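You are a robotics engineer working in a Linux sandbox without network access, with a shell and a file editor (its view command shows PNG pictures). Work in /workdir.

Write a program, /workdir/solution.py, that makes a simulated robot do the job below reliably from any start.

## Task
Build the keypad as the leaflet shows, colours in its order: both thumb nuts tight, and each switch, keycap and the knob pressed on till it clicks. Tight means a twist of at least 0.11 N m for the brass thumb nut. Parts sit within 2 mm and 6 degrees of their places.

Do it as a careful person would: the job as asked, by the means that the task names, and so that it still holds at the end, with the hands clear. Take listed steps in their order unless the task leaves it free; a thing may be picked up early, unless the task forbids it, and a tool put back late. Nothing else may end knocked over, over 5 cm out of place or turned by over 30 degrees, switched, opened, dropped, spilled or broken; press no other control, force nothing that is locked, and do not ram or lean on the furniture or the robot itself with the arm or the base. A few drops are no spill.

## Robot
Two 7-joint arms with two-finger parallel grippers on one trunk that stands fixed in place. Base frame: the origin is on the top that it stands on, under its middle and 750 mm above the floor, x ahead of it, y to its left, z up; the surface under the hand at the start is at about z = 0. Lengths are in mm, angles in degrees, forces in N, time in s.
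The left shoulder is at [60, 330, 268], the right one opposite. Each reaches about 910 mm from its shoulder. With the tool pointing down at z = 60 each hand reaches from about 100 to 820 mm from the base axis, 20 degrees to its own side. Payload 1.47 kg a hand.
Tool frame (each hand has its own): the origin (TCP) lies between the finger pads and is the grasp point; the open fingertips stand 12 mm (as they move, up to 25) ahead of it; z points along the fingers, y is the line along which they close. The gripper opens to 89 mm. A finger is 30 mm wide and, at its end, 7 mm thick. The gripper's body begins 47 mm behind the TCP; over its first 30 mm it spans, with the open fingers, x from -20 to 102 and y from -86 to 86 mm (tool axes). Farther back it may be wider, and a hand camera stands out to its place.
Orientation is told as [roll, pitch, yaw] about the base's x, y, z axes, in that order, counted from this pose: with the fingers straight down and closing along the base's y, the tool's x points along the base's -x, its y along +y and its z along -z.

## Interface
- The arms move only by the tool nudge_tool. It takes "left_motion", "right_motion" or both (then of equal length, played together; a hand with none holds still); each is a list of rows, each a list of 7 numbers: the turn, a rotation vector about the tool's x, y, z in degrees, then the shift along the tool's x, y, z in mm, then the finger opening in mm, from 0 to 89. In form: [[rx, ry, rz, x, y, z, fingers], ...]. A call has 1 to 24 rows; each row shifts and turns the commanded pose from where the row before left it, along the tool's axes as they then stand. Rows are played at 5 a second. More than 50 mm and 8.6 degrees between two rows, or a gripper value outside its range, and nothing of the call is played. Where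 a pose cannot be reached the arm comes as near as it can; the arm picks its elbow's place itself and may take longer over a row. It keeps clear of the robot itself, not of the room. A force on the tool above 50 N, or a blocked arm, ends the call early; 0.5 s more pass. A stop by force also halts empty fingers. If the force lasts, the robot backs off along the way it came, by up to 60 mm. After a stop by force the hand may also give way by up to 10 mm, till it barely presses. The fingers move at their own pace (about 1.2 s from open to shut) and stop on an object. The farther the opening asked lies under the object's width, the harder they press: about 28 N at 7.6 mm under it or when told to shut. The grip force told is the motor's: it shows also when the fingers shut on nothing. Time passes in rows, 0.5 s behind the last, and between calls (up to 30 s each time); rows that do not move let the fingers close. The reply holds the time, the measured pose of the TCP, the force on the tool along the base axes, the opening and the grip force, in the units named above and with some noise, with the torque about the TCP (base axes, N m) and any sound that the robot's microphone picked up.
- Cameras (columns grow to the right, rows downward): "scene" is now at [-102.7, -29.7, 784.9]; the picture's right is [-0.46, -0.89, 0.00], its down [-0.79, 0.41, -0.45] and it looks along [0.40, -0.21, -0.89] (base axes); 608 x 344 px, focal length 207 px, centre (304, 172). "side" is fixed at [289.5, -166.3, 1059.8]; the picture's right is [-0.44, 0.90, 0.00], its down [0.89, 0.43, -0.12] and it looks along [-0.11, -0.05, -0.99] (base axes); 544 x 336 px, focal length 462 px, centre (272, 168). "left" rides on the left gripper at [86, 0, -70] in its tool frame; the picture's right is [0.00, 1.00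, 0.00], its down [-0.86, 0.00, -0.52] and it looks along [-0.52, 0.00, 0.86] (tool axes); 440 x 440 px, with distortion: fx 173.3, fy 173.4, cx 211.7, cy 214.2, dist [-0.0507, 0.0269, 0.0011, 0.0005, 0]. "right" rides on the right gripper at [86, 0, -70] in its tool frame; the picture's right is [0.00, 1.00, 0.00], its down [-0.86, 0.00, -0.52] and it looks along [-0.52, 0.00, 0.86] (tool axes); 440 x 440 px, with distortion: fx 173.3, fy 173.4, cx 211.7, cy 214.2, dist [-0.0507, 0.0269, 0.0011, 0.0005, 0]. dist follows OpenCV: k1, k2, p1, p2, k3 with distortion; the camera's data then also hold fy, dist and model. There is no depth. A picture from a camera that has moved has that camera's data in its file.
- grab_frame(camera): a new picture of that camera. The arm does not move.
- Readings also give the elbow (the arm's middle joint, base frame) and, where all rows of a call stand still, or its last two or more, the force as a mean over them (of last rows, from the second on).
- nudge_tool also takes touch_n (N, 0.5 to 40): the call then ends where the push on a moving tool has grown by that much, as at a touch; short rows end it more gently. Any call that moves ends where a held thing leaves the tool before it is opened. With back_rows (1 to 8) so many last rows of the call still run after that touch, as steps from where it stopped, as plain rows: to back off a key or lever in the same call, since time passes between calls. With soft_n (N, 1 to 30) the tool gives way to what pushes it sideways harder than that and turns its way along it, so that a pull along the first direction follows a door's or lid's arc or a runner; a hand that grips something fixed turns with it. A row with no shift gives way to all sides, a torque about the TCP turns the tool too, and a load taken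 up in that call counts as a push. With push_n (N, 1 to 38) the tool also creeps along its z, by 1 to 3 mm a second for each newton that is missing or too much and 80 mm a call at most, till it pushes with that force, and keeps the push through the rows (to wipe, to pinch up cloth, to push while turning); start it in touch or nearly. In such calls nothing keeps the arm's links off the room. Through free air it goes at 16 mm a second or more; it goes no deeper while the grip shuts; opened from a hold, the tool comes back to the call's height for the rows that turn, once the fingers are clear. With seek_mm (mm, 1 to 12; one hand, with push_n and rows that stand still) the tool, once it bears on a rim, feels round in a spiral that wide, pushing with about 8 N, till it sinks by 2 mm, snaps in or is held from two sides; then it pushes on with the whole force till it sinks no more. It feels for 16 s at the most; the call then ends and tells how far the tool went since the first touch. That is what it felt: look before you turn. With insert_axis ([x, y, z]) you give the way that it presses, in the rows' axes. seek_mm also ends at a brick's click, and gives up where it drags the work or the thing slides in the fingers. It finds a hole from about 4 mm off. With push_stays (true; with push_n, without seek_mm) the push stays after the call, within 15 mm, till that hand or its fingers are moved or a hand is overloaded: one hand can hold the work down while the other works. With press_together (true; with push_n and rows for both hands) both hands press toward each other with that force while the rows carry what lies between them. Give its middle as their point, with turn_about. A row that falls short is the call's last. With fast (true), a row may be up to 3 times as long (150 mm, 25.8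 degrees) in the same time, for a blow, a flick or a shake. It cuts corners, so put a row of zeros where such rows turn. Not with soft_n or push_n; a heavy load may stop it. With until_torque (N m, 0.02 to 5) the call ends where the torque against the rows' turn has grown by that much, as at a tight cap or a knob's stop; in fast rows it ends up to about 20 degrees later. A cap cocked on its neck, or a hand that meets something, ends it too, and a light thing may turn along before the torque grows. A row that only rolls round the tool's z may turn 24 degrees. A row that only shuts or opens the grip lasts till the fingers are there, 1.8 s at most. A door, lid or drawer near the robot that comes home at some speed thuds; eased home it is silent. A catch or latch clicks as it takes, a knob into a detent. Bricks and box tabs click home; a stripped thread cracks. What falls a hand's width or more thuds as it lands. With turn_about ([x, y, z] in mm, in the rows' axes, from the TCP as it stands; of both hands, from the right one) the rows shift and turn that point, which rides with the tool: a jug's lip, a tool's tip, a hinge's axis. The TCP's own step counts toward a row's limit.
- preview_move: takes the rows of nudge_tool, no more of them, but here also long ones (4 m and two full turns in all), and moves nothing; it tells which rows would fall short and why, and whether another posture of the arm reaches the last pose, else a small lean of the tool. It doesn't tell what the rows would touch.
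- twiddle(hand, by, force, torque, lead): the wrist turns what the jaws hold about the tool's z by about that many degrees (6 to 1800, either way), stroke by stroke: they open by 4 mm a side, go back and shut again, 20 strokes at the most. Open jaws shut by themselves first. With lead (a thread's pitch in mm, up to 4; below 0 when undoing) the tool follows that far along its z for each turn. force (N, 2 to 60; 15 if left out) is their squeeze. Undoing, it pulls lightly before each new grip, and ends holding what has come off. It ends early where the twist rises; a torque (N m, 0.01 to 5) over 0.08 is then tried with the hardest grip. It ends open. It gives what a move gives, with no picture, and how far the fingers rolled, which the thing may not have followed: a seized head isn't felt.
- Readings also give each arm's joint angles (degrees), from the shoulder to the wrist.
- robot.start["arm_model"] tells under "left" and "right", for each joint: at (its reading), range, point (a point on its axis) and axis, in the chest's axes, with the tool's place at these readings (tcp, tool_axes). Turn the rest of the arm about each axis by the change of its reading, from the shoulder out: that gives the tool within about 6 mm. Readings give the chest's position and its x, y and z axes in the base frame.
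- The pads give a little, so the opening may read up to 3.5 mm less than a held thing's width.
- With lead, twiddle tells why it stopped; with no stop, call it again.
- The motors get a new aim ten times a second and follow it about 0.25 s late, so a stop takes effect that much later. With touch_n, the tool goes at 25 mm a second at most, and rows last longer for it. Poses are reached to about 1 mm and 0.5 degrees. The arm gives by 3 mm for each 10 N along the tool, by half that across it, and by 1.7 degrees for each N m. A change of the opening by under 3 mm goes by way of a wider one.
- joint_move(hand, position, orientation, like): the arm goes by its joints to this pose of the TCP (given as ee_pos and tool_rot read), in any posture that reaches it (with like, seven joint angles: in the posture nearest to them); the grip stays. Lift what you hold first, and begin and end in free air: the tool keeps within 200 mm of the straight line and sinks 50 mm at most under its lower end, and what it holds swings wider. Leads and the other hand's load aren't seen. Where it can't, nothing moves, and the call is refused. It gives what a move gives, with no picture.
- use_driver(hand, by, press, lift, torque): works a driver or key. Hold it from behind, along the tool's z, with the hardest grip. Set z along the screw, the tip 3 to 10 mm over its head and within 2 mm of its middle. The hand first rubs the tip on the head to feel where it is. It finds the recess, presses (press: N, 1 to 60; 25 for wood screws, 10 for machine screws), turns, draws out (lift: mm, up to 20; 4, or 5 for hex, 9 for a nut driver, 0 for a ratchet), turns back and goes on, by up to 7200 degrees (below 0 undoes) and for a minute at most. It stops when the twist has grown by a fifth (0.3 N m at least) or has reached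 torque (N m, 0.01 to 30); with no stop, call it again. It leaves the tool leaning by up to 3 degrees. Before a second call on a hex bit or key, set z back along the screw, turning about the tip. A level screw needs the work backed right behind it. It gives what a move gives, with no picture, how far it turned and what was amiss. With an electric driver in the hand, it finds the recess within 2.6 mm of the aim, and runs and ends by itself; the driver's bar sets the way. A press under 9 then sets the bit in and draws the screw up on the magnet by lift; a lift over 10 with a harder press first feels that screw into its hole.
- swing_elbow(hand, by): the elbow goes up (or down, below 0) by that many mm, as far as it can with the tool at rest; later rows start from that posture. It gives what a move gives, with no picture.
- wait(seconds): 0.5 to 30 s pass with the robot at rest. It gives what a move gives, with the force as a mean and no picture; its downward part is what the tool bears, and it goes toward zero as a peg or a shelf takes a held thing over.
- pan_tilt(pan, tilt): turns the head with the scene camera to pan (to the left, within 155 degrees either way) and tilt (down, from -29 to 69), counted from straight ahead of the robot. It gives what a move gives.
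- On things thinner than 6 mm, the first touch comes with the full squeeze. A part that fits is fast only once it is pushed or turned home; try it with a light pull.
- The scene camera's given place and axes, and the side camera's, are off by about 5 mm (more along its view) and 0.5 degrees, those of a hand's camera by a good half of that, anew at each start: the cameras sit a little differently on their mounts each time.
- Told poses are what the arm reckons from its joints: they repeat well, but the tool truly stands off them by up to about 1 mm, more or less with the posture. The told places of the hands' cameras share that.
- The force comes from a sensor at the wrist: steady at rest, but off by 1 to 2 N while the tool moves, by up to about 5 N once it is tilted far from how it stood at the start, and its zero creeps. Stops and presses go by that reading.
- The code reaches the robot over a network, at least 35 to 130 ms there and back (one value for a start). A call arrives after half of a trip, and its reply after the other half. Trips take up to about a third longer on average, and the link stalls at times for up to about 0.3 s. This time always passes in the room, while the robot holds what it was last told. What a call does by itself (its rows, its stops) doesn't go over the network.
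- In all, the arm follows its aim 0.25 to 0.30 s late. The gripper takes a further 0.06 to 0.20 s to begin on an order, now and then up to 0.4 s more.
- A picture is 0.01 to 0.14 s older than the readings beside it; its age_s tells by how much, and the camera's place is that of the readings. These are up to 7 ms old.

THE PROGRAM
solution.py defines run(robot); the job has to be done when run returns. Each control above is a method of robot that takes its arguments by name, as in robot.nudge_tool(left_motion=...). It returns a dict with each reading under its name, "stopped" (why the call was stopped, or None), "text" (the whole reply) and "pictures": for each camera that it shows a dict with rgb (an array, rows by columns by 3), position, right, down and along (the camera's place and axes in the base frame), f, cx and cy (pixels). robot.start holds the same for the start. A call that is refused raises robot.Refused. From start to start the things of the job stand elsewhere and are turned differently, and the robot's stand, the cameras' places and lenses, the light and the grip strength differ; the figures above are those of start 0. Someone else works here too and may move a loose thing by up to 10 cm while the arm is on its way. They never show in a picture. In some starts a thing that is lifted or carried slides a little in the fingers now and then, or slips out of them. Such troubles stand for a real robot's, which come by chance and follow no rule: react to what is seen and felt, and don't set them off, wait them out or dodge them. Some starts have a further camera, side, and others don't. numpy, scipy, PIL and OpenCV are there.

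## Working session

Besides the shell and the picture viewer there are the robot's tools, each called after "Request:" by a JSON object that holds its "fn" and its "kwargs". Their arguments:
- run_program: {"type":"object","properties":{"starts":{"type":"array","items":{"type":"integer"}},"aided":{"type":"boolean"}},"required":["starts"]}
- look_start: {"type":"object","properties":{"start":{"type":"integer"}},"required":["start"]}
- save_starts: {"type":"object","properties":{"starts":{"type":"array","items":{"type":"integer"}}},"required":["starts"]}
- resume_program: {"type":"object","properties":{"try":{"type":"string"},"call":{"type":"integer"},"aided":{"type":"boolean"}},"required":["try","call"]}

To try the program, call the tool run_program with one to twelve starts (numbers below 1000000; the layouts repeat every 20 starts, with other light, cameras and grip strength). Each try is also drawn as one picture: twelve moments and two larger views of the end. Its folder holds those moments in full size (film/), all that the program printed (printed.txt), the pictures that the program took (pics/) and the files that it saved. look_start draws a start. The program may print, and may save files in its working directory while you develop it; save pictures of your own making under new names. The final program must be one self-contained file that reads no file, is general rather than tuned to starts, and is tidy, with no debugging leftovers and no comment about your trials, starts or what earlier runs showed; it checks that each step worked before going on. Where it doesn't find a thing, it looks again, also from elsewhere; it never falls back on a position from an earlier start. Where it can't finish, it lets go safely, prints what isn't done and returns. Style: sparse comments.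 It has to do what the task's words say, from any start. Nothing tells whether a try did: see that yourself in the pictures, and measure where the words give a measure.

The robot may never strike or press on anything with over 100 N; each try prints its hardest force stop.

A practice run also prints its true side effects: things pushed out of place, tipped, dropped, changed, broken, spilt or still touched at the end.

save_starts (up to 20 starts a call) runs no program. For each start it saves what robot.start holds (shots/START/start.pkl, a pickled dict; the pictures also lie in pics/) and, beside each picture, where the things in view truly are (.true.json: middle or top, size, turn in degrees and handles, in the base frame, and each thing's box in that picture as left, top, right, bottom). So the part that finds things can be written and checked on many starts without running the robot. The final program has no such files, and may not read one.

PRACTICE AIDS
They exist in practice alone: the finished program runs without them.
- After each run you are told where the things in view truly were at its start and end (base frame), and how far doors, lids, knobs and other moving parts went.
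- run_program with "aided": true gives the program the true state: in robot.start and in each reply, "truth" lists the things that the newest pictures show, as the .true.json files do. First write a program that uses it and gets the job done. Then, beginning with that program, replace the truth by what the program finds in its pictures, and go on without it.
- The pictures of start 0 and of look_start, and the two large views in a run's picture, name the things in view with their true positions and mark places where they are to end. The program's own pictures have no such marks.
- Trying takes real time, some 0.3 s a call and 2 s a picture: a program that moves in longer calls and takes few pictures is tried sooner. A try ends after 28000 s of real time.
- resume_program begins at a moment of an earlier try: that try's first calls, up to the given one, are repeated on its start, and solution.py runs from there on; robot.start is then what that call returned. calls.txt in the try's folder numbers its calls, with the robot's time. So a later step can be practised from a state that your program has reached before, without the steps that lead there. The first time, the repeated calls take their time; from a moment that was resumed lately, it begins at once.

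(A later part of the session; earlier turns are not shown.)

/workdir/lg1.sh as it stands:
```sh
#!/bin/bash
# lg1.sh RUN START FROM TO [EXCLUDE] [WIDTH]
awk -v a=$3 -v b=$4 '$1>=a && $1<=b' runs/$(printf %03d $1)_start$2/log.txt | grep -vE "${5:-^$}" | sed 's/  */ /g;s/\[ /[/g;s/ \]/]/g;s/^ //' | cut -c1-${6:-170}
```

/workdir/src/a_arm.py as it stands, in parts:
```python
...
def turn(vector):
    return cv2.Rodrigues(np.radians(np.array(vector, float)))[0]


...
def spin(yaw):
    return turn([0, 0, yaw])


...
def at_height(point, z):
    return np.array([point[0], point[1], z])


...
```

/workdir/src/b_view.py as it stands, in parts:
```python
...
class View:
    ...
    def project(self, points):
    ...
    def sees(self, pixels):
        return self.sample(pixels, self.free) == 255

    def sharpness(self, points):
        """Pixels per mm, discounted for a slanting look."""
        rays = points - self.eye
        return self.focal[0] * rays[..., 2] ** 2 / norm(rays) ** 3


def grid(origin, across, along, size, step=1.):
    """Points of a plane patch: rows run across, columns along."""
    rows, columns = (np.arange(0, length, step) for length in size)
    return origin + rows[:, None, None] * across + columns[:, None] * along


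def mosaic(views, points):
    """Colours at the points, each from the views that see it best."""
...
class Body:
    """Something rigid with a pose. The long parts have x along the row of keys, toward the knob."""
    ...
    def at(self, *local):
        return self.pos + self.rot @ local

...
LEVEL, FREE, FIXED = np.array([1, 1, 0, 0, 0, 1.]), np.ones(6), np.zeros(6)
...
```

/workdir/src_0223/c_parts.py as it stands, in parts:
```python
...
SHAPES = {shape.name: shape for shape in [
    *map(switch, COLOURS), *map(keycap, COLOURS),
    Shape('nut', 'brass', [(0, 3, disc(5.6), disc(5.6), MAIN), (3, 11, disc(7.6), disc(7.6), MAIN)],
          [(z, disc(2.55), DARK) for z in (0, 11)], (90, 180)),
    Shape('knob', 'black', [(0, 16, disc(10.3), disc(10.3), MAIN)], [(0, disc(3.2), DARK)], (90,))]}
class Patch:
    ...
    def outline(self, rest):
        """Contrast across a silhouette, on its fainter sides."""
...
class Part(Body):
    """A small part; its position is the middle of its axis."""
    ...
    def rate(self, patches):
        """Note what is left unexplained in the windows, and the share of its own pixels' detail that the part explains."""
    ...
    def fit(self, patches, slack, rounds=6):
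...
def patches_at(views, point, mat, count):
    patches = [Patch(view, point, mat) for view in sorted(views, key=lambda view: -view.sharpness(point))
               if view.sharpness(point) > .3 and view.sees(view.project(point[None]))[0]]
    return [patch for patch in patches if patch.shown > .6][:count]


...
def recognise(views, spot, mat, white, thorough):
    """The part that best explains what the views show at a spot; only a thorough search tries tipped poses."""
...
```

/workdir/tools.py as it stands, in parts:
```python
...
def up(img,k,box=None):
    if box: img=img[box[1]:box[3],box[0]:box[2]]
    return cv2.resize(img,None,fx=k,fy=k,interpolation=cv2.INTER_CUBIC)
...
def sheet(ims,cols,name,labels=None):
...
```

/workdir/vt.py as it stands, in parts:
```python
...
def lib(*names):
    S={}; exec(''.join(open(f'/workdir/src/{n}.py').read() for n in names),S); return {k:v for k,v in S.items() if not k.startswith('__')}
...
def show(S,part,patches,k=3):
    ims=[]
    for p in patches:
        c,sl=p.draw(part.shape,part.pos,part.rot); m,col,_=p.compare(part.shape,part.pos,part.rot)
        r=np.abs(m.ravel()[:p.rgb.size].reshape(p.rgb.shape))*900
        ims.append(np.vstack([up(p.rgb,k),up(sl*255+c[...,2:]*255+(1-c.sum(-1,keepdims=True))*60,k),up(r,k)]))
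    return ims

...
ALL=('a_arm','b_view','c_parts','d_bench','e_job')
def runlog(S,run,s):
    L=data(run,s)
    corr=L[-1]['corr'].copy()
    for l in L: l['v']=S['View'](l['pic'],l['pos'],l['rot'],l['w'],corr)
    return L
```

```bash
cd /workdir; cat src/b_view.py
```

```text
# ---------------------------------------------------------------- the camera

class View:
    """One picture of the hand camera. All views share the correction of its mount."""
    MOUNT = np.array([86., 0., -70.])
    AXES = np.array([[0, 1, 0], [-.8572, 0, -.515], [-.515, 0, .8572]]).T

    def __init__(self, picture, pos, rot, opening, correction):
        self.rgb = picture['rgb'].astype(np.float32)
        self.focal = np.array([picture['f'], picture.get('fy', picture['f'])])
        self.centre = np.array([picture['cx'], picture['cy']])
        self.dist = np.array(picture.get('dist', np.zeros(5)), float)
        self.pos, self.rot, self.correction = pos, rot, correction
        self.free = np.full(self.rgb.shape[:2], 255, np.uint8)
        tip, half = tip_ahead(opening), opening / 2
        finger = [[x, half + y, tip - z] for x in (-17, 17) for y, z in ((-.5, -1), (9, -1), (-.5, 35), (17, 30))]
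        link = [[x, half + y, tip - z] for x in (-17, 17) for y, z in ((-5, 33), (20, 30), (38, 60), (38, 75), (-25, 75))]
        for outline, side in product((finger, link), (-1, 1)):
            self.hide(pos + (np.array(outline) * [1, side, 1]) @ rot.T)
        self.free[int(self.project(pos + rot @ [33, 0, -47])[1]):] = 0

    def hide(self, points):
        cv2.fillConvexPoly(self.free, cv2.convexHull(np.int32(self.project(points).round())), 0)

    @property
    def eye(self):
        return self.pos + self.rot @ (self.MOUNT + self.correction[:3])

    @property
    def axes(self):
        return self.rot @ self.AXES @ turn(self.correction[3:])

    def project(self, points):
        local = (points - self.eye) @ self.axes
        x, y = np.moveaxis(np.clip(local[..., :2] / np.maximum(local[..., 2:], 1), -2.5, 2.5), -1, 0)
        k1, k2, p1, p2, k3 = self.dist
        r2 = x * x + y * y
        gain = 1 + r2 * (k1 + r2 * (k2 + r2 * k3))
        return self.centre + self.focal * np.stack([x * gain + 2 * p1 * x * y + p2 * (r2 + 2 * x * x),
                                                    y * gain + 2 * p2 * x * y + p1 * (r2 + 2 * y * y)], -1)

    def sample(self, pixels, image=None):
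        image = self.rgb if image is None else image
        grid = np.float32(pixels).reshape(len(pixels), -1, 2)
        return cv2.remap(image, grid, None, cv2.INTER_LINEAR).reshape(pixels.shape[:-1] + image.shape[2:])

    def sees(self, pixels):
        return self.sample(pixels, self.free) == 255

    def sharpness(self, points):
        """Pixels per mm, discounted for a slanting look."""
        rays = points - self.eye
        return self.focal[0] * rays[..., 2] ** 2 / norm(rays) ** 3


def grid(origin, across, along, size, step=1.):
    """Points of a plane patch: rows run across, columns along."""
    rows, columns = (np.arange(0, length, step) for length in size)
    return origin + rows[:, None, None] * across + columns[:, None] * along


def mosaic(views, points):
    """Colours at the points, each from the views that see it best."""
    total, weights = np.zeros(points.shape, np.float32), np.full(points.shape[:-1], 1e-20, np.float32)
    for view in views:
        pixels = view.project(points)
        weight = view.sees(pixels) * view.sharpness(points) ** 12
        total += weight[..., None] * view.sample(pixels)
        weights += weight
    return total / weights[..., None]


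def blueness(rgb):
    return (rgb[..., 2] - rgb[..., 0]) / (rgb.sum(-1) + 60)


def greenness(rgb):
    return (rgb[..., 1] - np.maximum(rgb[..., 0], rgb[..., 2])) / (rgb.sum(-1) + 60)


def paleness(rgb):
    return np.log(rgb.min(-1) + 30) / 6


def locate(image, points, boxes, yaws, allowed=True):
    """Best place of a pattern of weighted boxes (x, y, length, width, weight): score, position, yaw."""
    step, best = norm(points[0, 1] - points[0, 0]), (-np.inf,)
    reach = max(np.hypot(abs(x) + length / 2, abs(y) + width / 2) for x, y, length, width, _ in boxes) // step * step + step
    span = np.arange(-reach, reach + step / 2, step)
    for yaw in yaws:
        local = np.stack(np.meshgrid(span, span, indexing='ij'), -1) @ spin(yaw)[:2, :2]
        kernel = np.zeros(local.shape[:2], np.float32)
        for x, y, length, width, weight in boxes:
            cover = np.clip((np.array([length, width]) / 2 - abs(local - [x, y])) / step + .5, 0, 1).prod(-1)
            kernel += weight * cover / cover.sum()
        score = np.where(allowed, cv2.filter2D(image, -1, kernel, borderType=cv2.BORDER_REPLICATE), -1)
        peak = np.unravel_index(score.argmax(), score.shape)
        if score[peak] > best[0]:
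            best = score[peak], points[peak], yaw
    return best


# ---------------------------------------------------------------- the long parts, by their edges

RIM, PRINT, FINE_PRINT = range(3)


def box_edges(x, y, length, width, z, spacing=8., inward=False, kind=RIM):
    """Points on a rectangle, each with the normal that leads out of the material and the kind of its edge."""
    rows = []
    for axis, side in product((0, 1), (-1, 1)):
        half = np.array([length, width]) / 2
        for along in np.linspace(-1, 1, max(2, int(2 * half[1 - axis] / spacing))) * max(.3, half[1 - axis] - 3.5):
            normal = side * np.eye(3)[axis]
            rows.append(np.r_[[x, y, z] + half[axis] * normal + along * np.eye(3)[1 - axis], -normal if inward else normal, kind])
    return np.array(rows)


def printed_ring(x, radius):
    normals = [spin(angle)[:, 0] for angle in range(0, 360, 30)]
    return np.array([[*([x, 0, 0] + radius * normal), *-normal, PRINT] for normal in normals])


class Body:
    """Something rigid with a pose. The long parts have x along the row of keys, toward the knob."""

    def __init__(self, pos, rot, edges=None, tint=None):
        self.pos, self.rot, self.edges, self.tint = np.array(pos, float), rot, edges, tint
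        self.match, self.plain_reach = 0., 2.

    def at(self, *local):
        return self.pos + self.rot @ local

    def covers(self, points, length, width):
        return np.all(abs((points - self.pos) @ spin(self.yaw))[..., :2] < [length / 2, width / 2], -1)

    @property
    def yaw(self):
        return heading(self.rot[:, 0])

    @property
    def tilt(self):
        return tilt_of(self.rot[:, 2])

    def within(self, frame):
        """This pose in the axes of another body, or of the hand."""
        return Body((self.pos - frame.pos) @ frame.rot, frame.rot.T @ self.rot)

    def tool_for(self, pos, rot):
        """Where the tool must be to bring this pose, given in its axes, to that one."""
        rot = rot @ self.rot.T
        return pos - rot @ self.pos, rot

    def moved(self, change):
        return self.pos + change[:3], turn(change[3:]) @ self.rot

    def trace(self, view, reach):
        """Look for print and for the edges that face away from the camera: their model points, pixels and normals."""
        points, normals = self.pos + self.edges[:, :3] @ self.rot.T, self.edges[:, 3:6] @ self.rot.T
        pixels = view.project(points)
        along = view.project(points + .2 * np.cross(self.rot[:, 2], normals)) - pixels
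        along /= norm(along)[:, None] + 1e-9
        across = along[:, ::-1] * [1, -1]
        across *= np.sign(np.sum((view.project(points + .2 * normals) - pixels) * across, 1))[:, None]
        offsets = np.arange(-reach - 1, reach + 1.01, .25)
        patch = pixels[:, None, None] + offsets[:, None, None] * across[:, None, None] + np.c_[[-1, 0, 1]] * along[:, None, None]
        colours = view.sample(patch).mean(2)
        if self.tint and reach > self.plain_reach:
            slope = 400 * (self.tint(colours[:, :-6]) - self.tint(colours[:, 6:]))
        else:
            slope = norm(colours[:, :-6] - colours[:, 6:])
        peak = slope[:, 1:-1].argmax(1) + 1
        before, top, after = (slope[np.arange(len(peak)), peak + i] for i in (-1, 0, 1))
        offset = offsets[peak + 3] + .125 * (before - after) / np.minimum(before - 2 * top + after, -1e-6)
        rays = points - view.eye
        kinds, sharpness = self.edges[:, 6], view.sharpness(points)
        shown = (kinds != RIM) | (np.sum(rays * normals, 1) / norm(rays) > -.04)
        shown &= view.sees(patch).all((1, 2)) & np.where(kinds == FINE_PRINT, (sharpness > .55) & (reach <= 3), sharpness > .2)
        found = shown & (top >= np.maximum(before, after)) & (top > 10)
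        return self.edges[found, :3], (pixels + offset[:, None] * across)[found], across[found], shown.sum()


LEVEL, FREE, FIXED = np.array([1, 1, 0, 0, 0, 1.]), np.ones(6), np.zeros(6)


def fit_edges(bodies, views, reaches, slack=LEVEL, mount_slack=FIXED):
    """Move the bodies, and the camera's mount if it has slack, till their edges lie on those in the pictures."""
    correction = views[0].correction
    for reach in reaches:
        traces = [(i, view, *body.trace(view, reach)) for i, body in enumerate(bodies) for view in views]
        first = correction.copy()
        scale = np.r_[np.tile(slack * [10, 10, 10, 8, 8, 8], len(bodies)), mount_slack * [4, 4, 4, .7, .7, .7]]
        loose = scale > 0

        def unpack(values):
            changes = np.zeros(len(scale))
            changes[loose] = values * scale[loose]
            correction[:] = first + changes[-6:]
            return [body.moved(change) for body, change in zip(bodies, changes.reshape(-1, 6))]

        def misses(values):
            poses = unpack(values)
            return [np.sum((view.project(poses[i][0] + points @ poses[i][1].T) - pixels) * normals, 1)
                    for i, view, points, pixels, normals, _ in traces]

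        values = least_squares(lambda values: np.concatenate(misses(values) + [.3 * values]), np.zeros(loose.sum()),
                               loss='cauchy', f_scale=reach / 4, max_nfev=8).x
        close = [np.sum(abs(miss) < .6) for miss in misses(values)]
        for i, (body, pose) in enumerate(zip(bodies, unpack(values))):
            own = slice(i * len(views), (i + 1) * len(views))
            body.pos, body.rot = pose
            body.match = sum(close[own]) / max(20, sum(trace[-1] for trace in traces[own]))


STUD, ENCODER, HOLES = 93., 58.9, -65.8 + 19.02 * np.arange(6)
LENGTH, WIDTH, BOARD_THICK, PLATE_THICK, MAT_Z, SLAB_Z = 210., 42., 1.6, 5., 6., 22.8
MAT_SIZE = 660., 170.
CASE_EDGES = box_edges(0, 0, 214, 44, 0)
BOARD_EDGES = np.vstack([box_edges(0, 0, LENGTH - .4, WIDTH - .4, 0), *(printed_ring(x, 5.85) for x in (-STUD, STUD)),
                         box_edges(45.6, -13.3, 8.8, 8.8, 0, 3, True, FINE_PRINT),
                         *(box_edges(x, 11.6, 4, 2.3, 0, 8, True, FINE_PRINT) for x in HOLES)])
PLATE_EDGES = np.vstack([box_edges(0, 0, LENGTH, WIDTH, 0), *(box_edges(x, 0, 14, 14, 0, 4, True) for x in (*HOLES, ENCODER))])


def table(z, step):
    return grid(np.array([40., -800., z]), *np.eye(3)[:2], (420, 1120), step)


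def find_case(views):
    points = table(SLAB_Z, 3.)
    score, pos, yaw = locate(blueness(mosaic(views, points)), points, [(0, 0, 206, 36, 1), (0, 25, 206, 6, -.5), (0, -25, 206, 6, -.5)],
                             range(-130, -49, 2))
    return Body(pos, spin(yaw), CASE_EDGES, blueness), score


def find_mat(views, case):
    points = table(MAT_Z, 2.)
    sides = [(0, y, 640, 6, w) for y, w in ((-82, 1), (82, 1), (-88, -1), (88, -1))]
    ends = [(x, 0, 6, 160, w) for x, w in ((-327, 1), (327, 1), (-333, -1), (333, -1))]
    score, pos, yaw = locate(paleness(mosaic(views, points)), points, sides + ends, case.yaw + np.arange(-6, 7),
                             case.covers(points, MAT_SIZE[0] - LENGTH, MAT_SIZE[1] - WIDTH))
    return Body(pos, spin(yaw), box_edges(0, 0, *MAT_SIZE, 0, 20), paleness), score


def find_plate(views):
    pattern = [(x, y, 11, width, weight) for x in (*HOLES, ENCODER) for y, width, weight in ((0, 11, -2), (13, 10, 1), (-13, 10, 1))]
    pattern += [(x + 9.5, 0, 3, 11, 2) for x in HOLES] + [(x, 0, 11, 11, -12 / 7) for x in (*HOLES, ENCODER)]
    finds = []
    for z in (21, 11):
        points = table(z, 2.)
        finds.append(locate(paleness(mosaic(views, points)), points, pattern, range(-180, 180, 3)))
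    _, pos, yaw = max(finds, key=lambda find: find[0])
    return [Body(pos, spin(yaw), PLATE_EDGES)]


def find_board(views):
    """The board both ways round, each placed by the end that would be the encoder's, since the other may be hidden."""
    points = table(12, 3.)
    green = np.clip(greenness(mosaic(views, points)), 0, .08)
    pattern = [(0, 0, LENGTH, WIDTH, 1), (0, 0, 240, 72, -.5), (100, 0, 10, WIDTH, .15), (110, 0, 10, WIDTH, -.15)]
    _, pos, yaw = locate(green, points, pattern, range(0, 360, 3))
    _, other, back = locate(green, points, pattern, range(yaw + 177, yaw + 184, 3))
    return [Body(pos, spin(yaw), BOARD_EDGES, greenness), Body(other, spin(back), BOARD_EDGES, greenness)]
```

```bash
cd /workdir; cat src/c_parts.py
```

```text
# ---------------------------------------------------------------- the small parts, by drawing and comparing

HUES = {'red': 0, 'yellow': 43, 'green': 135, 'blue': 218, 'purple': 275}
COLOURS = [*HUES, 'white']
MAIN, DARK, LIGHT = np.eye(3)
UPRIGHT = np.array([1, 1, 1, 0, 0, 1.])
SURE = .7


def square(half, other=None):
    return np.array([[1, 1], [-1, 1], [-1, -1], [1, -1]]) * [half, other or half]


def disc(radius):
    return np.array([spin(angle)[:2, 0] for angle in range(0, 360, 24)]) * radius * 1.007


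class Shape:
    """A stack of tapered prisms (z, z, outline, outline, paint) with flat marks (z, outline, paint) on its ends."""

    def __init__(self, kind, colour, layers, marks, rests):
        self.kind, self.colour, self.rests = kind, colour, rests
        self.name = f'{colour} {kind}'
        self.round = len(layers[0][2]) > 4
        self.height = max(layer[1] for layer in layers)
        self.width = 2 * max(layer[2].max() for layer in layers)
        faces = []
        for z0, z1, low, high, paint in layers:
            low, high = np.insert(low, 2, z0, 1), np.insert(high, 2, z1, 1)
            walls = [np.array([low[i - 1], low[i], high[i], high[i - 1]]) for i in range(len(low))]
            faces += [(face, paint, (z0 + z1) / 2) for face in (*walls, high, low[::-1])]
        for z, outline, paint in marks:
            faces.append((np.insert(outline if z else outline[::-1], 2, z, 1), paint, z or -1))
        self.points = np.vstack([face for face, _, _ in faces]) - UP * self.height / 2
        self.starts = np.cumsum([0] + [len(face) for face, _, _ in faces])
        self.normals = np.array([np.cross(face[1] - face[0], face[2] - face[1]) for face, _, _ in faces])
        self.normals /= norm(self.normals)[:, None]
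        self.paints = 255 * np.array([paint for _, paint, _ in faces])
        self.levels = np.array([level for _, _, level in faces]) - self.height / 2

    def depth(self, rot):
        """How far it reaches under its middle."""
        return -(self.points @ rot[2]).min()


def switch(colour):
    stem = [(11.3, 15.2, bar, bar, MAIN) for bar in (square(2.1, .6), square(.6, 2.1))]
    return Shape('switch', colour, [(0, 1, square(5.9), square(6.8), DARK), (1, 5.4, square(6.8), square(6.8), DARK),
                                    (5.4, 6.2, square(7.5), square(7.5), MAIN), (6.2, 10.7, square(7.5), square(6.5), MAIN),
                                    (10.7, 11.3, square(3.35), square(3.35), DARK), *stem], [], (78, 105, 137))


def keycap(colour):
    bars, slant = [square(3.75, .45), square(.45, 3.75)], spin(45)[:2, :2]
    symbol = {'green': [(disc(3.05), LIGHT)], 'red': [(square(2.8), LIGHT)], 'purple': [(square(2.7) @ slant, LIGHT)],
              'blue': [(disc(3.5), LIGHT), (disc(2.05), MAIN)], 'yellow': [(bar, DARK) for bar in bars],
              'white': [(bar @ slant, DARK) for bar in bars]}[colour]
    return Shape('keycap', colour, [(0, 10.3, square(9), square(8.2), MAIN), (10.3, 12, square(8.2), square(6.8), MAIN)],
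                 [(12, *mark) for mark in symbol], (95, 180))


SHAPES = {shape.name: shape for shape in [
    *map(switch, COLOURS), *map(keycap, COLOURS),
    Shape('nut', 'brass', [(0, 3, disc(5.6), disc(5.6), MAIN), (3, 11, disc(7.6), disc(7.6), MAIN)],
          [(z, disc(2.55), DARK) for z in (0, 11)], (90, 180)),
    Shape('knob', 'black', [(0, 16, disc(10.3), disc(10.3), MAIN)], [(0, disc(3.2), DARK)], (90,))]}


class Patch:
    """The window of a view around a point."""
    ZOOM = 4
    BALL = np.array([point / norm(point) for point in np.array(list(product((-1, 0, 1), repeat=3))) if point.any()])

    def __init__(self, view, point, mat, radius=18):
        self.view, self.eye = view, view.eye
        ball = view.project(point + radius * self.BALL)
        self.corner = ball.min(0).round()
        width, height = np.clip(ball.max(0) - self.corner + 1, 8, 90).astype(int)
        pixels = self.corner + np.stack(np.meshgrid(np.arange(width), np.arange(height)), -1)
        self.rgb = cv2.GaussianBlur(view.sample(pixels), (5, 5), .7)
        self.ramp = np.float32(3 * (pixels - self.corner) / [width, height])
        self.free = np.float32(view.sees(pixels))
        window = self.filled(cv2.convexHull(np.float32(ball))[:, 0])
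        self.weight = (window * self.free).ravel()
        self.shown = self.weight.sum() / max(1, window.sum())
        self.spread = max(1.5, np.sqrt(window.sum()) / 13)
        self.light = max(40., np.percentile(self.rgb.mean(-1), 70))
        half = np.array(MAT_SIZE) / 2
        rim = np.clip(((point - mat.pos) @ mat.rot)[:2] + disc(45), -half, half)
        on_mat = cv2.GaussianBlur(self.filled(view.project(mat.pos + rim @ mat.rot.T[:2])), (5, 5), 1)
        self.zones = [zone for zone in (on_mat, 1 - on_mat) if zone.max() > .01]
        self.blank = self.robust(self.rgb - self.backdrop(self.free))

    def filled(self, outline):
        canvas = np.zeros(self.free.shape, np.float32)
        return cv2.fillPoly(canvas, [np.int32((outline - self.corner) * 16)], 1, shift=4)

    def backdrop(self, weight):
        """The smooth ground, on and off the mat, continued from the weighted pixels."""
        ground = 0
        for zone in self.zones:
            sums = np.dstack([self.rgb, np.ones_like(zone)]) * (weight * zone ** 2)[..., None]
            sums = cv2.GaussianBlur(sums, (0, 0), self.spread) + 1e-3 * sums.mean((0, 1)) + 1e-9
            ground = ground + zone[..., None] * sums[..., :3] / sums[..., 3:]
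        return ground

    def robust(self, miss):
        miss = miss.reshape(-1, 3) / self.light
        miss = miss - .5 * (miss @ np.full((3, 1), 1 / 3, np.float32))
        return miss * (self.weight / (1 + np.einsum('ij,ij->i', miss, miss) / .02) ** .25)[:, None]

    def draw(self, shape, pos, rot):
        """How much of each pixel each paint covers, and which way the main paint faces there."""
        pixels = self.view.project(pos + shape.points @ rot.T)
        pixels = np.int32(((pixels - self.corner + .5) * self.ZOOM - .5) * 16)
        eye = (self.eye - pos) @ rot
        facing = np.einsum('ij,ij->i', eye - shape.points[shape.starts[:-1]], shape.normals) > 0
        slopes = (127 * (shape.normals @ rot.T + 1) * shape.paints[:, :1] / 255).tolist()
        paints = shape.paints.tolist()
        height, width = self.free.shape
        canvas = np.zeros((2, height * self.ZOOM, width * self.ZOOM, 3), np.uint8)
        for i in np.argsort(-abs(shape.levels - eye[2]), kind='stable'):
            if facing[i]:
                outline = pixels[shape.starts[i]:shape.starts[i + 1]]
                cv2.fillConvexPoly(canvas[0], outline, paints[i], shift=4)
                cv2.fillConvexPoly(canvas[1], outline, slopes[i], shift=4)
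        return [cv2.GaussianBlur(np.float32(cv2.resize(layer, (width, height), interpolation=cv2.INTER_AREA)) / 255, (7, 7), 1)
                for layer in canvas]

    def compare(self, shape, pos, rot):
        """Misses between the picture and the part at this pose, lit as suits it best; also its main colour."""
        cover, slope = self.draw(shape, pos, rot)
        rest = np.clip(1 - cover.sum(-1), 0, 1)
        own = (self.rgb - rest[..., None] * self.backdrop(rest ** 6 * self.free)).reshape(-1, 3)
        terms = np.dstack([cover, 2 * slope - cover[..., :1], cover[..., :1] * self.ramp]).reshape(-1, 8)
        terms[:, 3:] -= terms[:, :1] * terms[:, 3:].sum(0) / (terms[:, 0].sum() + 1e-3)
        main = {'black': .4, 'white': 1.3}.get(shape.colour, 1)
        usual = self.light * np.array([[main], [.4], [1.5], *[[0]] * 5])
        trust = np.array([[1e-3 if main == 1 else 2], [2], [.5], *[[.3]] * 3, [1], [1]])
        weighted = terms.T * self.weight
        colours = np.linalg.solve(weighted @ terms + np.diagflat(trust), weighted @ own + trust * usual)
        odd = .2 * np.sqrt(trust) * (colours - usual) / self.light
        return np.vstack([self.robust(own - np.float32(terms @ colours)), odd]), colours, rest

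    def outline(self, rest):
        """Contrast across a silhouette, on its fainter sides."""
        rows, columns = np.indices(rest.shape)
        middle = [np.average(index, weights=1.001 - rest) for index in (rows, columns)]
        sectors = np.floor(np.arctan2(rows - middle[0], columns - middle[1]) * 4 / np.pi) % 8
        bands = [(rest > low) & (rest < high) & (self.free > 0) for low, high in ((.03, .3), (.7, .97))]
        steps = [norm(np.subtract(*(self.rgb[band & (sectors == i)].mean(0) for band in bands)))
                 for i in range(8) if all((band & (sectors == i)).any() for band in bands)]
        return np.percentile(steps or [0], 20) / self.light


class Part(Body):
    """A small part; its position is the middle of its axis."""

    def __init__(self, shape, pos, rot):
        super().__init__(pos, rot)
        self.shape, self.edge, self.visits = shape, 0., 0

    @property
    def credit(self):
        return self.match * min(1, self.edge / .2)

    def misses(self, patches, change=FIXED):
        pos, rot = self.moved(change)
        return np.concatenate([patch.compare(self.shape, pos, rot)[0] for patch in patches]).ravel()

    def rate(self, patches):
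        """Note what is left unexplained in the windows, and the share of its own pixels' detail that the part explains."""
        misses, self.colours, self.rests = zip(*(patch.compare(self.shape, self.pos, self.rot) for patch in patches))
        self.cost = sum(np.sum(miss ** 2) for miss in misses)
        masks = [rest.ravel() < .97 for rest in self.rests]
        left = sum(np.sum(miss[:len(mask)][mask] ** 2) for miss, mask in zip(misses, masks))
        self.match = 1 - left / sum(np.sum(patch.blank[mask] ** 2) + 1e-6 for patch, mask in zip(patches, masks))
        return self

    def fit(self, patches, slack, rounds=6):
        probes = np.diag(slack * [.4, .4, .4, 3, 3, 3])[slack > 0]
        misses = self.misses(patches)
        for _ in range(rounds):
            slopes = np.array([self.misses(patches, probe) - self.misses(patches, -probe) for probe in probes]) / 2
            gram = slopes @ slopes.T
            step = -np.linalg.solve(gram + (.004 * np.trace(gram) + 1e-9) * np.eye(len(probes)), slopes @ misses)
            trials = [(self.misses(patches, gain * step @ probes), gain) for gain in (1, 2.2)]
            better, gain = min(trials, key=lambda trial: trial[0] @ trial[0])
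            if better @ better >= misses @ misses:
                break
            misses, (self.pos, self.rot) = better, self.moved(gain * step @ probes)
            if abs(gain * step).max() < .2:
                break
        return self.rate(patches)


def patches_at(views, point, mat, count):
    patches = [Patch(view, point, mat) for view in sorted(views, key=lambda view: -view.sharpness(point))
               if view.sharpness(point) > .3 and view.sees(view.project(point[None]))[0]]
    return [patch for patch in patches if patch.shown > .6][:count]


def chroma(rgb):
    """Hue and saturation as a vector."""
    hue, saturation, _ = cv2.cvtColor(np.float32([[rgb]]), cv2.COLOR_RGB2HSV)[0, 0]
    return saturation * spin(hue)[:2, 0]


def colour_name(rgb):
    """Name of the strongest colour among white-balanced pixels; None where all are grey."""
    rgb = rgb.reshape(-1, 3)
    strength = np.ptp(rgb, axis=1) / (rgb.max(1) + 20)
    tint = chroma(rgb[strength >= np.percentile(strength, 70)].mean(0))
    return min(HUES, key=lambda name: abs(wrap(heading(tint) - HUES[name]))) if norm(tint) > .38 else None


def bulk_map(image, known, on_mat):
    """Contrast of whatever is thicker than a line against the mat or the table under it."""
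    def kernel(size):
        return cv2.getStructuringElement(cv2.MORPH_ELLIPSE, (size, size))

    contrast = np.full(known.shape, .3, np.float32)
    for zone in map(np.uint8, (on_mat, ~on_mat)):
        inside = (known & (cv2.erode(zone, kernel(7)) > 0))[..., None]
        sums = cv2.blur(cv2.blur(np.dstack([image, np.ones_like(contrast)]) * inside, (45, 45)), (45, 45))
        filled = np.where(inside, image, sums[..., :3] / (sums[..., 3:] + 1e-6))
        backdrop = np.float32(cv2.medianBlur(np.uint8(filled.clip(0, 255)), 45))
        miss = (image - backdrop) / (backdrop.mean(-1, keepdims=True) + 30)
        contrast = np.minimum(contrast, norm(miss - .5 * miss.mean(-1, keepdims=True)) + 1 - cv2.dilate(zone, kernel(9)))
    return cv2.morphologyEx(cv2.morphologyEx(contrast * known, cv2.MORPH_CLOSE, kernel(5)), cv2.MORPH_OPEN, kernel(7))


def floor_at(mat, points, margin=0):
    return MAT_Z * mat.covers(points, *np.add(MAT_SIZE, 2 * margin))


def may_lean(part, mat):
    return part.match < SURE or floor_at(mat, part.pos, 12) != floor_at(mat, part.pos, -6)


def recognise(views, spot, mat, white, thorough):
    """The part that best explains what the views show at a spot; only a thorough search tries tipped poses."""
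    patches = patches_at(views, spot, mat, 3 if thorough else 2)
    if not patches:
        return None
    view = patches[0].view
    colour = colour_name(view.sample(view.project(grid(spot - [6, 6, 0], *np.eye(3)[:2], (13, 13)))) / white)
    names = [f'{colour or "white"} {kind}' for kind in ('switch', 'keycap')]
    shapes = [SHAPES[name] for name in names + {'yellow': ['brass nut'], None: ['black knob']}.get(colour, [])]

    def guess(shape, point, rot, seen):
        z = floor_at(mat, point) + shape.depth(rot)
        return Part(shape, point + (view.eye - point) * (z - point[2]) / (view.eye[2] - point[2]), rot).rate(seen)

    def doubt(part):
        foot = part.pos[2] - part.shape.depth(part.rot)
        hover = min(abs(foot - floor_at(mat, part.pos, margin)) for margin in (-6, 4))
        return part.cost * (1 + .08 * (part.tilt > 1) + .1 * np.clip(hover - 1.2, 0, 2))

    def best(parts, count):
        return sorted(parts, key=doubt)[:count]

    def around(point, step):
        return [point + [x, y, 0] for x, y in product((-step, 0, step), repeat=2)]

    def resting(shape, tilt, centre):
        """The best fit of a shape that lies with about that tilt."""
        yaws = range(0, 360, 20) if tilt % 180 else range(0, 1 if shape.round else 90, 15)
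        rots = [spin(yaw) @ turn([0, tilt, 0]) for yaw in yaws]
        seeds = [guess(shape, point, rot, patches[:1]) for i, point in enumerate(around(centre, 4)) for rot in rots[i % 2::2] or rots]
        seeds = best([seed.rate(patches[:2]) for seed in best(seeds, 12)], 3)
        seed, = best([seed.fit(patches[:2], LEVEL, 3) for seed in seeds], 1)
        return seed.fit(patches, FREE if tilt else UPRIGHT, 9)

    finds = []
    for shape in shapes:
        seed, = best([guess(shape, point, spin(20), patches[:1]) for point in around(spot, 4)], 1)
        seed, = best([guess(shape, seed.pos, spin(yaw), patches[:1]) for yaw in range(0, 1 if shape.round else 90, 15)], 1)
        finds.append(seed.fit(patches[:1], LEVEL).fit(patches, UPRIGHT if len(patches) > 1 else LEVEL))
    if thorough and may_lean(best(finds, 1)[0], mat):
        tries = [resting(shape, tilt, spot) for shape in shapes for tilt in (0, 25, *shape.rests)]
        finds += [part for part in tries if not .1 < part.tilt < 12]
    part, = best(finds, 1)
    part.edge = np.mean([patch.outline(rest) for patch, rest in zip(patches, part.rests)])
    return part
```

```bash
cd /workdir; ./lg1.sh 24 43 680 1100 'REFUSED|push' 420 | head -30; echo; ./lg1.sh 24 45 383 810 'REFUSED|push' 420 | head -30;  echo; ./lg1.sh 24 54 350 810 'REFUSED|push' 420 | head -30
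```

```text
695 #383 fold False
716 #395 fold True
788 #446 search 17.27 [250.66 -185.44 6.] 600 130 120 98 white switch 0.10 42 277, white keycap 0.14 60 2, purple keycap 0.76 175 137, yellow keycap 0.65 176 86, white switch 0.07 252 -248, red keycap 0.80 258 -340, green keycap 0.82 264 36, purple switch 0.72 274 -446, black knob 0.76 303 -495, blue keycap 0.71 308 -340, white keycap 0.66 308 -439, white switch 0.80 326 11, white keycap 0.09 349 -288, white switch 0
812 #453 inspect 0.41 blue keycap 1 blue keycap [308.48 -340.17 12.] tilt 0 m 0.8 e 0.33 err [-0.52 -0.17 0.] 0.8 0
840 #474 fold False
863 #486 fold True
967 #563 search 19.56 [250.66 -185.44 6.] 600 130 90 132 white switch 0.10 42 277, white switch 0.07 54 13, yellow keycap 0.72 176 86, purple keycap 0.79 176 137, white keycap 0.06 227 -527, white switch 0.06 236 -607, white keycap 0.08 259 -527, red keycap 0.80 258 -340, green keycap 0.81 264 36, purple switch 0.71 274 -447, white keycap 0.09 291 -527, black knob 0.90 303 -495, blue keycap 0.72 308 -340, white keyca
986 #565 inspect 0.21 blue keycap 1 blue keycap [308.75 -340.26 12.] tilt 0 m 0.82 e 0.32 err [-0.25 -0.26 0.] 0.8 0
1013 #584 fold False
1037 #596 fold True
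1081 #628 search 11.99 [250.66 -185.44 6.] 600 130 140 151 white switch 0.10 42 277, white switch 0.08 41 277, white keycap 0.17 59 1, purple keycap 0.72 176 137, yellow keycap 0.68 176 86, red keycap 0.82 258 -340, green keycap 0.85 264 36, purple switch 0.76 274 -446, white keycap 0.06 289 -526, black knob 0.83 303 -495, white keycap 0.73 308 -440, blue keycap 0.76 308 -340, white switch 0.78 326 11, white keycap 0
1098 #633 inspect 0.29 blue keycap 1 blue keycap [308.74 -340.12 12.] tilt 0 m 0.81 e 0.32 err [-0.26 -0.12 0.] 0.6 0
1098 #633 TROUBLE Giving up: the blue switch is not to be seen
1099 #634 end

383 #236 * twiddle {'by': 720, 'force': 15, 'torque': 0.17, 'lead': 1.0} [292.7, -191.0, 59.4] [-0.2, -0.3, 0.3] fingers rolled: 17.0 | stopped: the twist at the wrist rose to the torque asked for
383 #236 tighten 0.17 [292.7 -191. 59.4]
385 #238 == the second thumb nut
390 #242 inspect 5.81 brass nut 2 None [249.53 59.3 5.2]
400 #246 inspect 5.4 brass nut 2 None [201.92 -110.43 7.91]
510 #329 search 17.95 [250.51 -284.59 6.] 600 130 120 75 blue switch 0.83 193 -11, yellow switch 0.06 203 -209, purple keycap 0.83 236 3, green keycap 0.84 245 -66, brass nut 0.11 249 59, black knob 0.75 257 -591, white keycap 0.13 264 -625, red keycap 0.84 259 -439, purple switch 0.73 259 -539, yellow switch 0.84 260 -489, white keycap 0.10 287 -625, red switch 0.85 286 -25, yellow keycap 0.76 287 16, white switch 0
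531 #334 inspect 6.19 brass nut 2 None [249.72 59.65 4.91]
542 #338 inspect 8.31 yellow switch 2 white keycap [329.98 -282.14 14.54] tilt 95 m 0.59 e 0.21 err [20.98 257.86 2.54] 6.0 0
555 #342 inspect 5.18 yellow switch 2 None [204. -209.9 13.01]
694 #449 search 31.23 [250.51 -284.59 6.] 600 130 90 113 blue switch 0.82 192 -12, purple keycap 0.74 236 3, green keycap 0.79 245 -67, white keycap 0.08 258 -625, black knob 0.73 257 -591, purple switch 0.70 260 -539, yellow switch 0.81 259 -489, red keycap 0.83 259 -439, red switch 0.84 286 -25, yellow keycap 0.69 287 16, white switch 0.81 310 -128, white keycap 0.73 310 -539, green switch 0.79 309 -489, blue keyca
722 #451 inspect 0.53 yellow keycap 1 yellow keycap [286.93 15.57 12.] tilt 0 m 0.77 e 0.38 err [-0.07 0.57 0.] 0.7 0
802 #511 search 15.45 [250.51 -284.59 6.] 600 130 140 131 white keycap 0.06 52 39, white keycap 0.06 58 12, blue switch 0.83 193 -12, purple keycap 0.83 236 2, green keycap 0.84 245 -67, black knob 0.78 257 -591, yellow switch 0.82 259 -489, red keycap 0.84 259 -439, purple switch 0.76 259 -539, white keycap 0.08 282 -624, red switch 0.85 286 -26, yellow keycap 0.78 287 15, white switch 0.72 309 -129, white keycap 0.
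802 #511 TROUBLE Giving up: the brass nut is not to be seen

350 #210 * twiddle {'by': 720, 'force': 15, 'torque': 0.17, 'lead': 1.0} [292.6, -191.2, 59.4] [0.0, 0.3, -0.2] fingers rolled: 30.0 | stopped: the twist at the wrist rose to the torque asked for
350 #210 tighten 0.17 [292.6 -191.2 59.4]
353 #212 == the second thumb nut
354 #214 inspect 0.31 yellow keycap 1 yellow keycap [305.48 23.1 12.] tilt 0 m 0.77 e 0.35 err [0.48 1.1 0.] 0.6 0
468 #305 search 15.97 [251.38 -285.64 6.] 600 130 120 70 white keycap 0.06 50 48, brass nut 0.06 153 -4, purple keycap 0.77 204 41, green keycap 0.80 216 -17, blue switch 0.65 251 -43, white keycap 0.23 254 -625, yellow switch 0.75 259 -518, red keycap 0.78 259 -439, white switch 0.86 270 -2, white keycap 0.20 281 -625, black knob 0.78 284 -588, white switch 0.08 286 55, purple switch 0.61 288 -558, blue keycap 0.73 
485 #309 inspect 5.69 brass nut 2 None [153.51 -4.49 6.42]
492 #311 inspect 0.28 yellow keycap 1 yellow keycap [305.32 23.39 12.] tilt 0 m 0.79 e 0.39 err [0.32 1.39 0.] 0.5 0
607 #400 search 19.37 [251.38 -285.64 6.] 600 130 90 100 purple keycap 0.73 204 41, green keycap 0.79 216 -17, blue switch 0.81 251 -43, yellow switch 0.79 259 -517, red keycap 0.80 259 -439, white switch 0.86 270 -2, white keycap 0.13 286 -625, black knob 0.48 285 -590, purple switch 0.69 288 -557, blue keycap 0.67 294 -451, yellow keycap 0.63 305 22, red switch 0.73 309 -29, green switch 0.65 311 -512, white keycap
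623 #402 inspect 0.32 yellow keycap 1 yellow keycap [305.69 22.78 12.] tilt 0 m 0.76 e 0.37 err [0.69 0.78 0.] 0.7 0
742 #492 search 13.77 [251.38 -285.64 6.] 600 130 140 118 white keycap 0.09 49 42, brass nut 0.10 157 -2, purple keycap 0.79 204 40, white keycap 0.07 217 -716, green keycap 0.76 216 -17, white switch 0.07 238 -711, blue switch 0.68 251 -43, white keycap 0.13 256 -625, red keycap 0.76 259 -439, yellow switch 0.75 259 -517, white switch 0.80 270 -2, black knob 0.82 284 -588, white keycap 0.17 283 -625, purple switch 0
756 #497 inspect 5.5 brass nut 2 None [157.81 -2.73 6.01]
762 #499 inspect 0.35 yellow keycap 1 yellow keycap [305.09 22.62 12.] tilt 0 m 0.74 e 0.39 err [0.09 0.62 0.] 0.5 0
762 #499 TROUBLE Giving up: the brass nut is not to be seen
764 #500 end
```

```bash
cd /workdir; cat tools.py | head -50; cat > t19.py <<'E'
from vt import *
S=lib(*ALL); globals().update(S)
ims=[]
for s,name,times in ((45,'nut',(385,391)),(54,'nut',(468,486)),(43,'blue',(690,790))):
    L=runlog(S,24,s); yp={45:-410,54:-410,43:-310}[s]; mat=Body([250.9,yp+125,6],spin(-90))
    T=[t for l in L for t in l['truth'] if name in t['name'] and t['tilt']>60]; t=T[-1]; print(t); c=np.array(t['centre'],float)
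    V=[l['v'] for l in L if times[0]<=l['clock']<=times[1] and 'held' in l]
    V=sorted([v for v in V if v.sees(v.project(c[None]))[0]],key=lambda v:-v.sharpness(c))[:3]
    for v in V:
        p=v.project(c); x,y=p.astype(int); im=cv2.getRectSubPix(v.rgb,(70,70),(float(p[0]),float(p[1]))); ims.append(up(im,4))
    while len(ims)%3: ims.append(ims[-1]*0)
sheet(ims,3,'a')
E
python3 t19.py
```

```text
import pickle, json, glob, numpy as np, cv2
from PIL import Image
def start(i): return pickle.load(open(f'/workdir/shots/{i}/start.pkl','rb'))
def truth(i):
    d={}
    for f in glob.glob(f'/workdir/shots/{i}/pics/*.true.json'):
        for t in json.load(open(f))['things']:
            d[(t['name'],tuple(t['centre']))]=t
    return list(d.values())
def up(img,k,box=None):
    if box: img=img[box[1]:box[3],box[0]:box[2]]
    return cv2.resize(img,None,fx=k,fy=k,interpolation=cv2.INTER_CUBIC)
def save(img,name): Image.fromarray(np.clip(img,0,255).astype(np.uint8)).save('/workdir/tmp/'+name+'.png')
def ortho(p,x0,x1,y0,y1,z,k):
    # picture as the robot sees it: up = +x, right = -y
    xs=np.arange(x1,x0,-1/k); ys=np.arange(y1,y0,-1/k)
    P=np.stack(np.broadcast_arrays(xs[:,None],ys[None,:],z+0.),-1)
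    uv=proj(p,P)
    return cv2.remap(p['rgb'],uv[...,0].astype(np.float32),uv[...,1].astype(np.float32),cv2.INTER_CUBIC)
def proj(p,P):
    d=np.asarray(P,float)-p['position']
    zz=np.maximum(d@np.asarray(p['along']),1e-3)
    x=d@np.asarray(p['right'])/zz;y=d@np.asarray(p['down'])/zz
    if 'dist' in p:
        k1,k2,p1,p2,k3=p['dist']; r2=x*x+y*y; g=1+k1*r2+k2*r2*r2+k3*r2**3
        x,y=x*g+2*p1*x*y+p2*(r2+2*x*x),y*g+p1*(r2+2*y*y)+2*p2*x*y
    return np.stack([p['cx']+p['f']*x,p['cy']+p.get('fy',p['f'])*y],-1)
def load(path):
    p=json.load(open(path.replace('.png','.json')))
    for k in ('position','right','down','along','dist'):
        if k in p: p[k]=np.array(p[k],float)
    p['rgb']=np.array(Image.open(path).convert('RGB'))
    p['name']=path.split('/')[-1]
    return p
def pics(run,cam=''):
    import os
    d=glob.glob(f'/workdir/runs/{int(run):03d}_*')[0]
    return [load(f) for f in sorted(glob.glob(d+f'/pics/*{cam}.png'))]
def sheet(ims,cols,name,labels=None):
    h=max(i.shape[0] for i in ims); w=max(i.shape[1] for i in ims)
    rows=-(-len(ims)//cols); out=np.zeros((rows*h,cols*w,3),np.uint8)
    for n,i in enumerate(ims):
        i=np.ascontiguousarray(np.clip(i,0,255).astype(np.uint8))
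        if i.ndim==2: i=np.dstack([i]*3)
        if labels: cv2.putText(i,str(labels[n]),(3,14),0,0.45,(255,255,0),1)
        out[n//cols*h:n//cols*h+i.shape[0],n%cols*w:n%cols*w+i.shape[1]]=i
    save(out,name)
def ray(p,u,v):
    K=np.array([[p['f'],0,p['cx']],[0,p.get('fy',p['f']),p['cy']],[0,0,1.]])
    x,y=cv2.undistortPoints(np.array([[[u,v]]],float),K,np.array(p.get('dist',np.zeros(5)),float))[0,0]
{'name': 'brass thumb nut', 'centre': [249.0, 57.0, 8.0], 'size': [16.0, 16.0, 11.0], 'yaw': -2.0, 'tilt': 90, 'foot_top_z': [-2.0, 18.0]}
{'name': 'brass thumb nut', 'centre': [156.0, -4.0, 8.0], 'size': [16.0, 16.0, 11.0], 'yaw': -89.0, 'tilt': 90, 'foot_top_z': [-4.0, 19.0]}
{'name': 'blue key switch', 'centre': [280.0, 163.0, 7.0], 'size': [16.0, 16.0, 15.0], 'yaw': -84.0, 'tilt': 105, 'foot_top_z': [-2.0, 17.0]}
```

View /workdir/tmp/a.png

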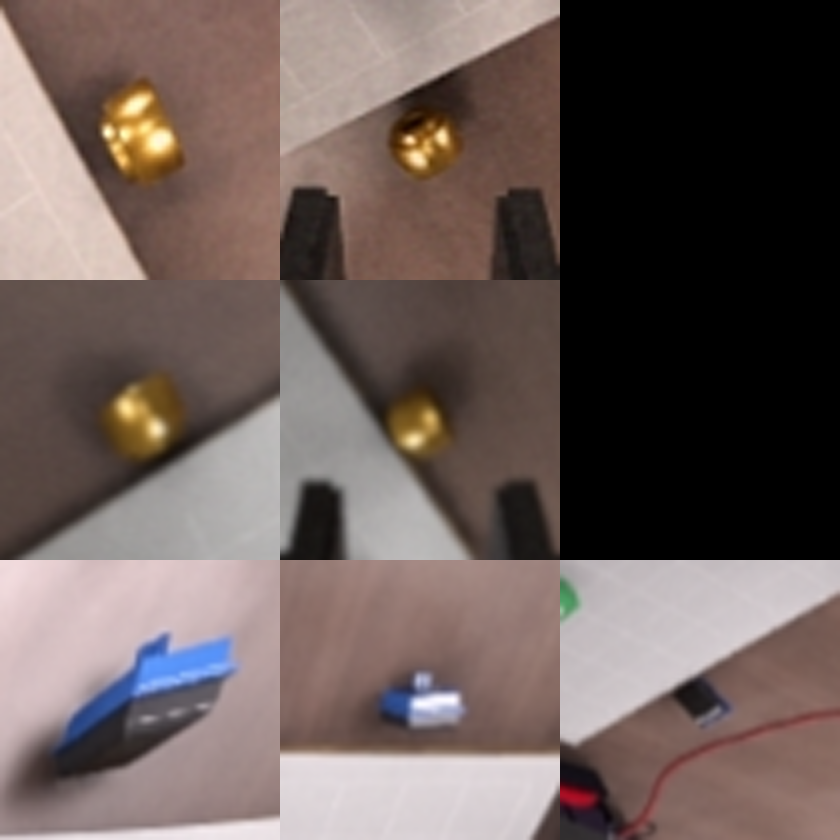

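```bash
cd /workdir; cat > t20.py <<'E'
from vt import *
S=lib(*ALL); globals().update(S)
ims=[]
for s,name,times in ((45,'nut',(385,391)),(45,'nut',(511,531)),(54,'nut',(469,486)),(54,'nut',(743,757))):
    L=runlog(S,24,s); yp={45:-410,54:-410,43:-310}[s]; mat=Body([250.9,yp+125,6],spin(-90))
    white=np.median(mosaic([l['v'] for l in L[:10]],grid(mat.at(-320,-80,0),*mat.rot.T[:2],(640,160),4)),(0,1)); white/=white.mean()
    T=[t for l in L for t in l['truth'] if name in t['name'] and t['tilt']>60]; t=T[-1]; c=np.array(t['centre'],float)
    V=[l['v'] for l in L if times[0]<=l['clock']<=times[1]][:2]
    spot=at_height(c,11)
    p=recognise(V,spot,mat,white,True)
    print(s,len(V),p.shape.name,p.pos-c,p.tilt,p.match,p.edge,p.cost)
    P=patches_at(V,spot,mat,3); ims+=show(S,p,P,3)
    sh=SHAPES['brass nut']
    q=min([Part(sh,c,spin(y)@turn([0,90,0])).rate(P) for y in range(0,360,10)],key=lambda q:q.cost).fit(P,FREE); 
    print('  true',q.pos-c,q.tilt,q.match,np.mean([a.outline(r) for a,r in zip(P,q.rests)]),q.cost); ims+=show(S,q,P,3)
sheet(ims,8,'a')
E
python3 t20.py
```

```text
45 2 brass nut [-0.57  0.51 -0.32] 86.21037078513419 0.21134597609853212 0.27254954 21.005021584466427
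  true [-0.53  0.39 -0.36] 87.15771895137499 0.21410017696775496 0.28335714 20.905522017341845
45 2 brass nut [-0.7   0.94 -0.61] 82.4420639247293 0.1858440092312078 0.24502417 23.59885938294523
  true [-0.72  1.02 -0.18] 80.2697703609286 0.18987888031407818 0.21113881 23.62065539397845
54 2 brass nut [ 0.2   0.64 -0.35] 90.0 0.06752740030368243 0.23820977 18.861552410133363
  true [ 0.16  0.14 -0.3 ] 90.09907953870324 0.0917388009712361 0.22053921 18.885085566197986
54 2 brass nut [ 0.71 -0.66 -1.68] 22.163258465872573 0.1420254392925775 0.23700449 17.22500840969351
  true [-0.5  0.2 -1.6] 88.97386576702199 0.06612197144807186 0.27895162 16.93327328810371
```

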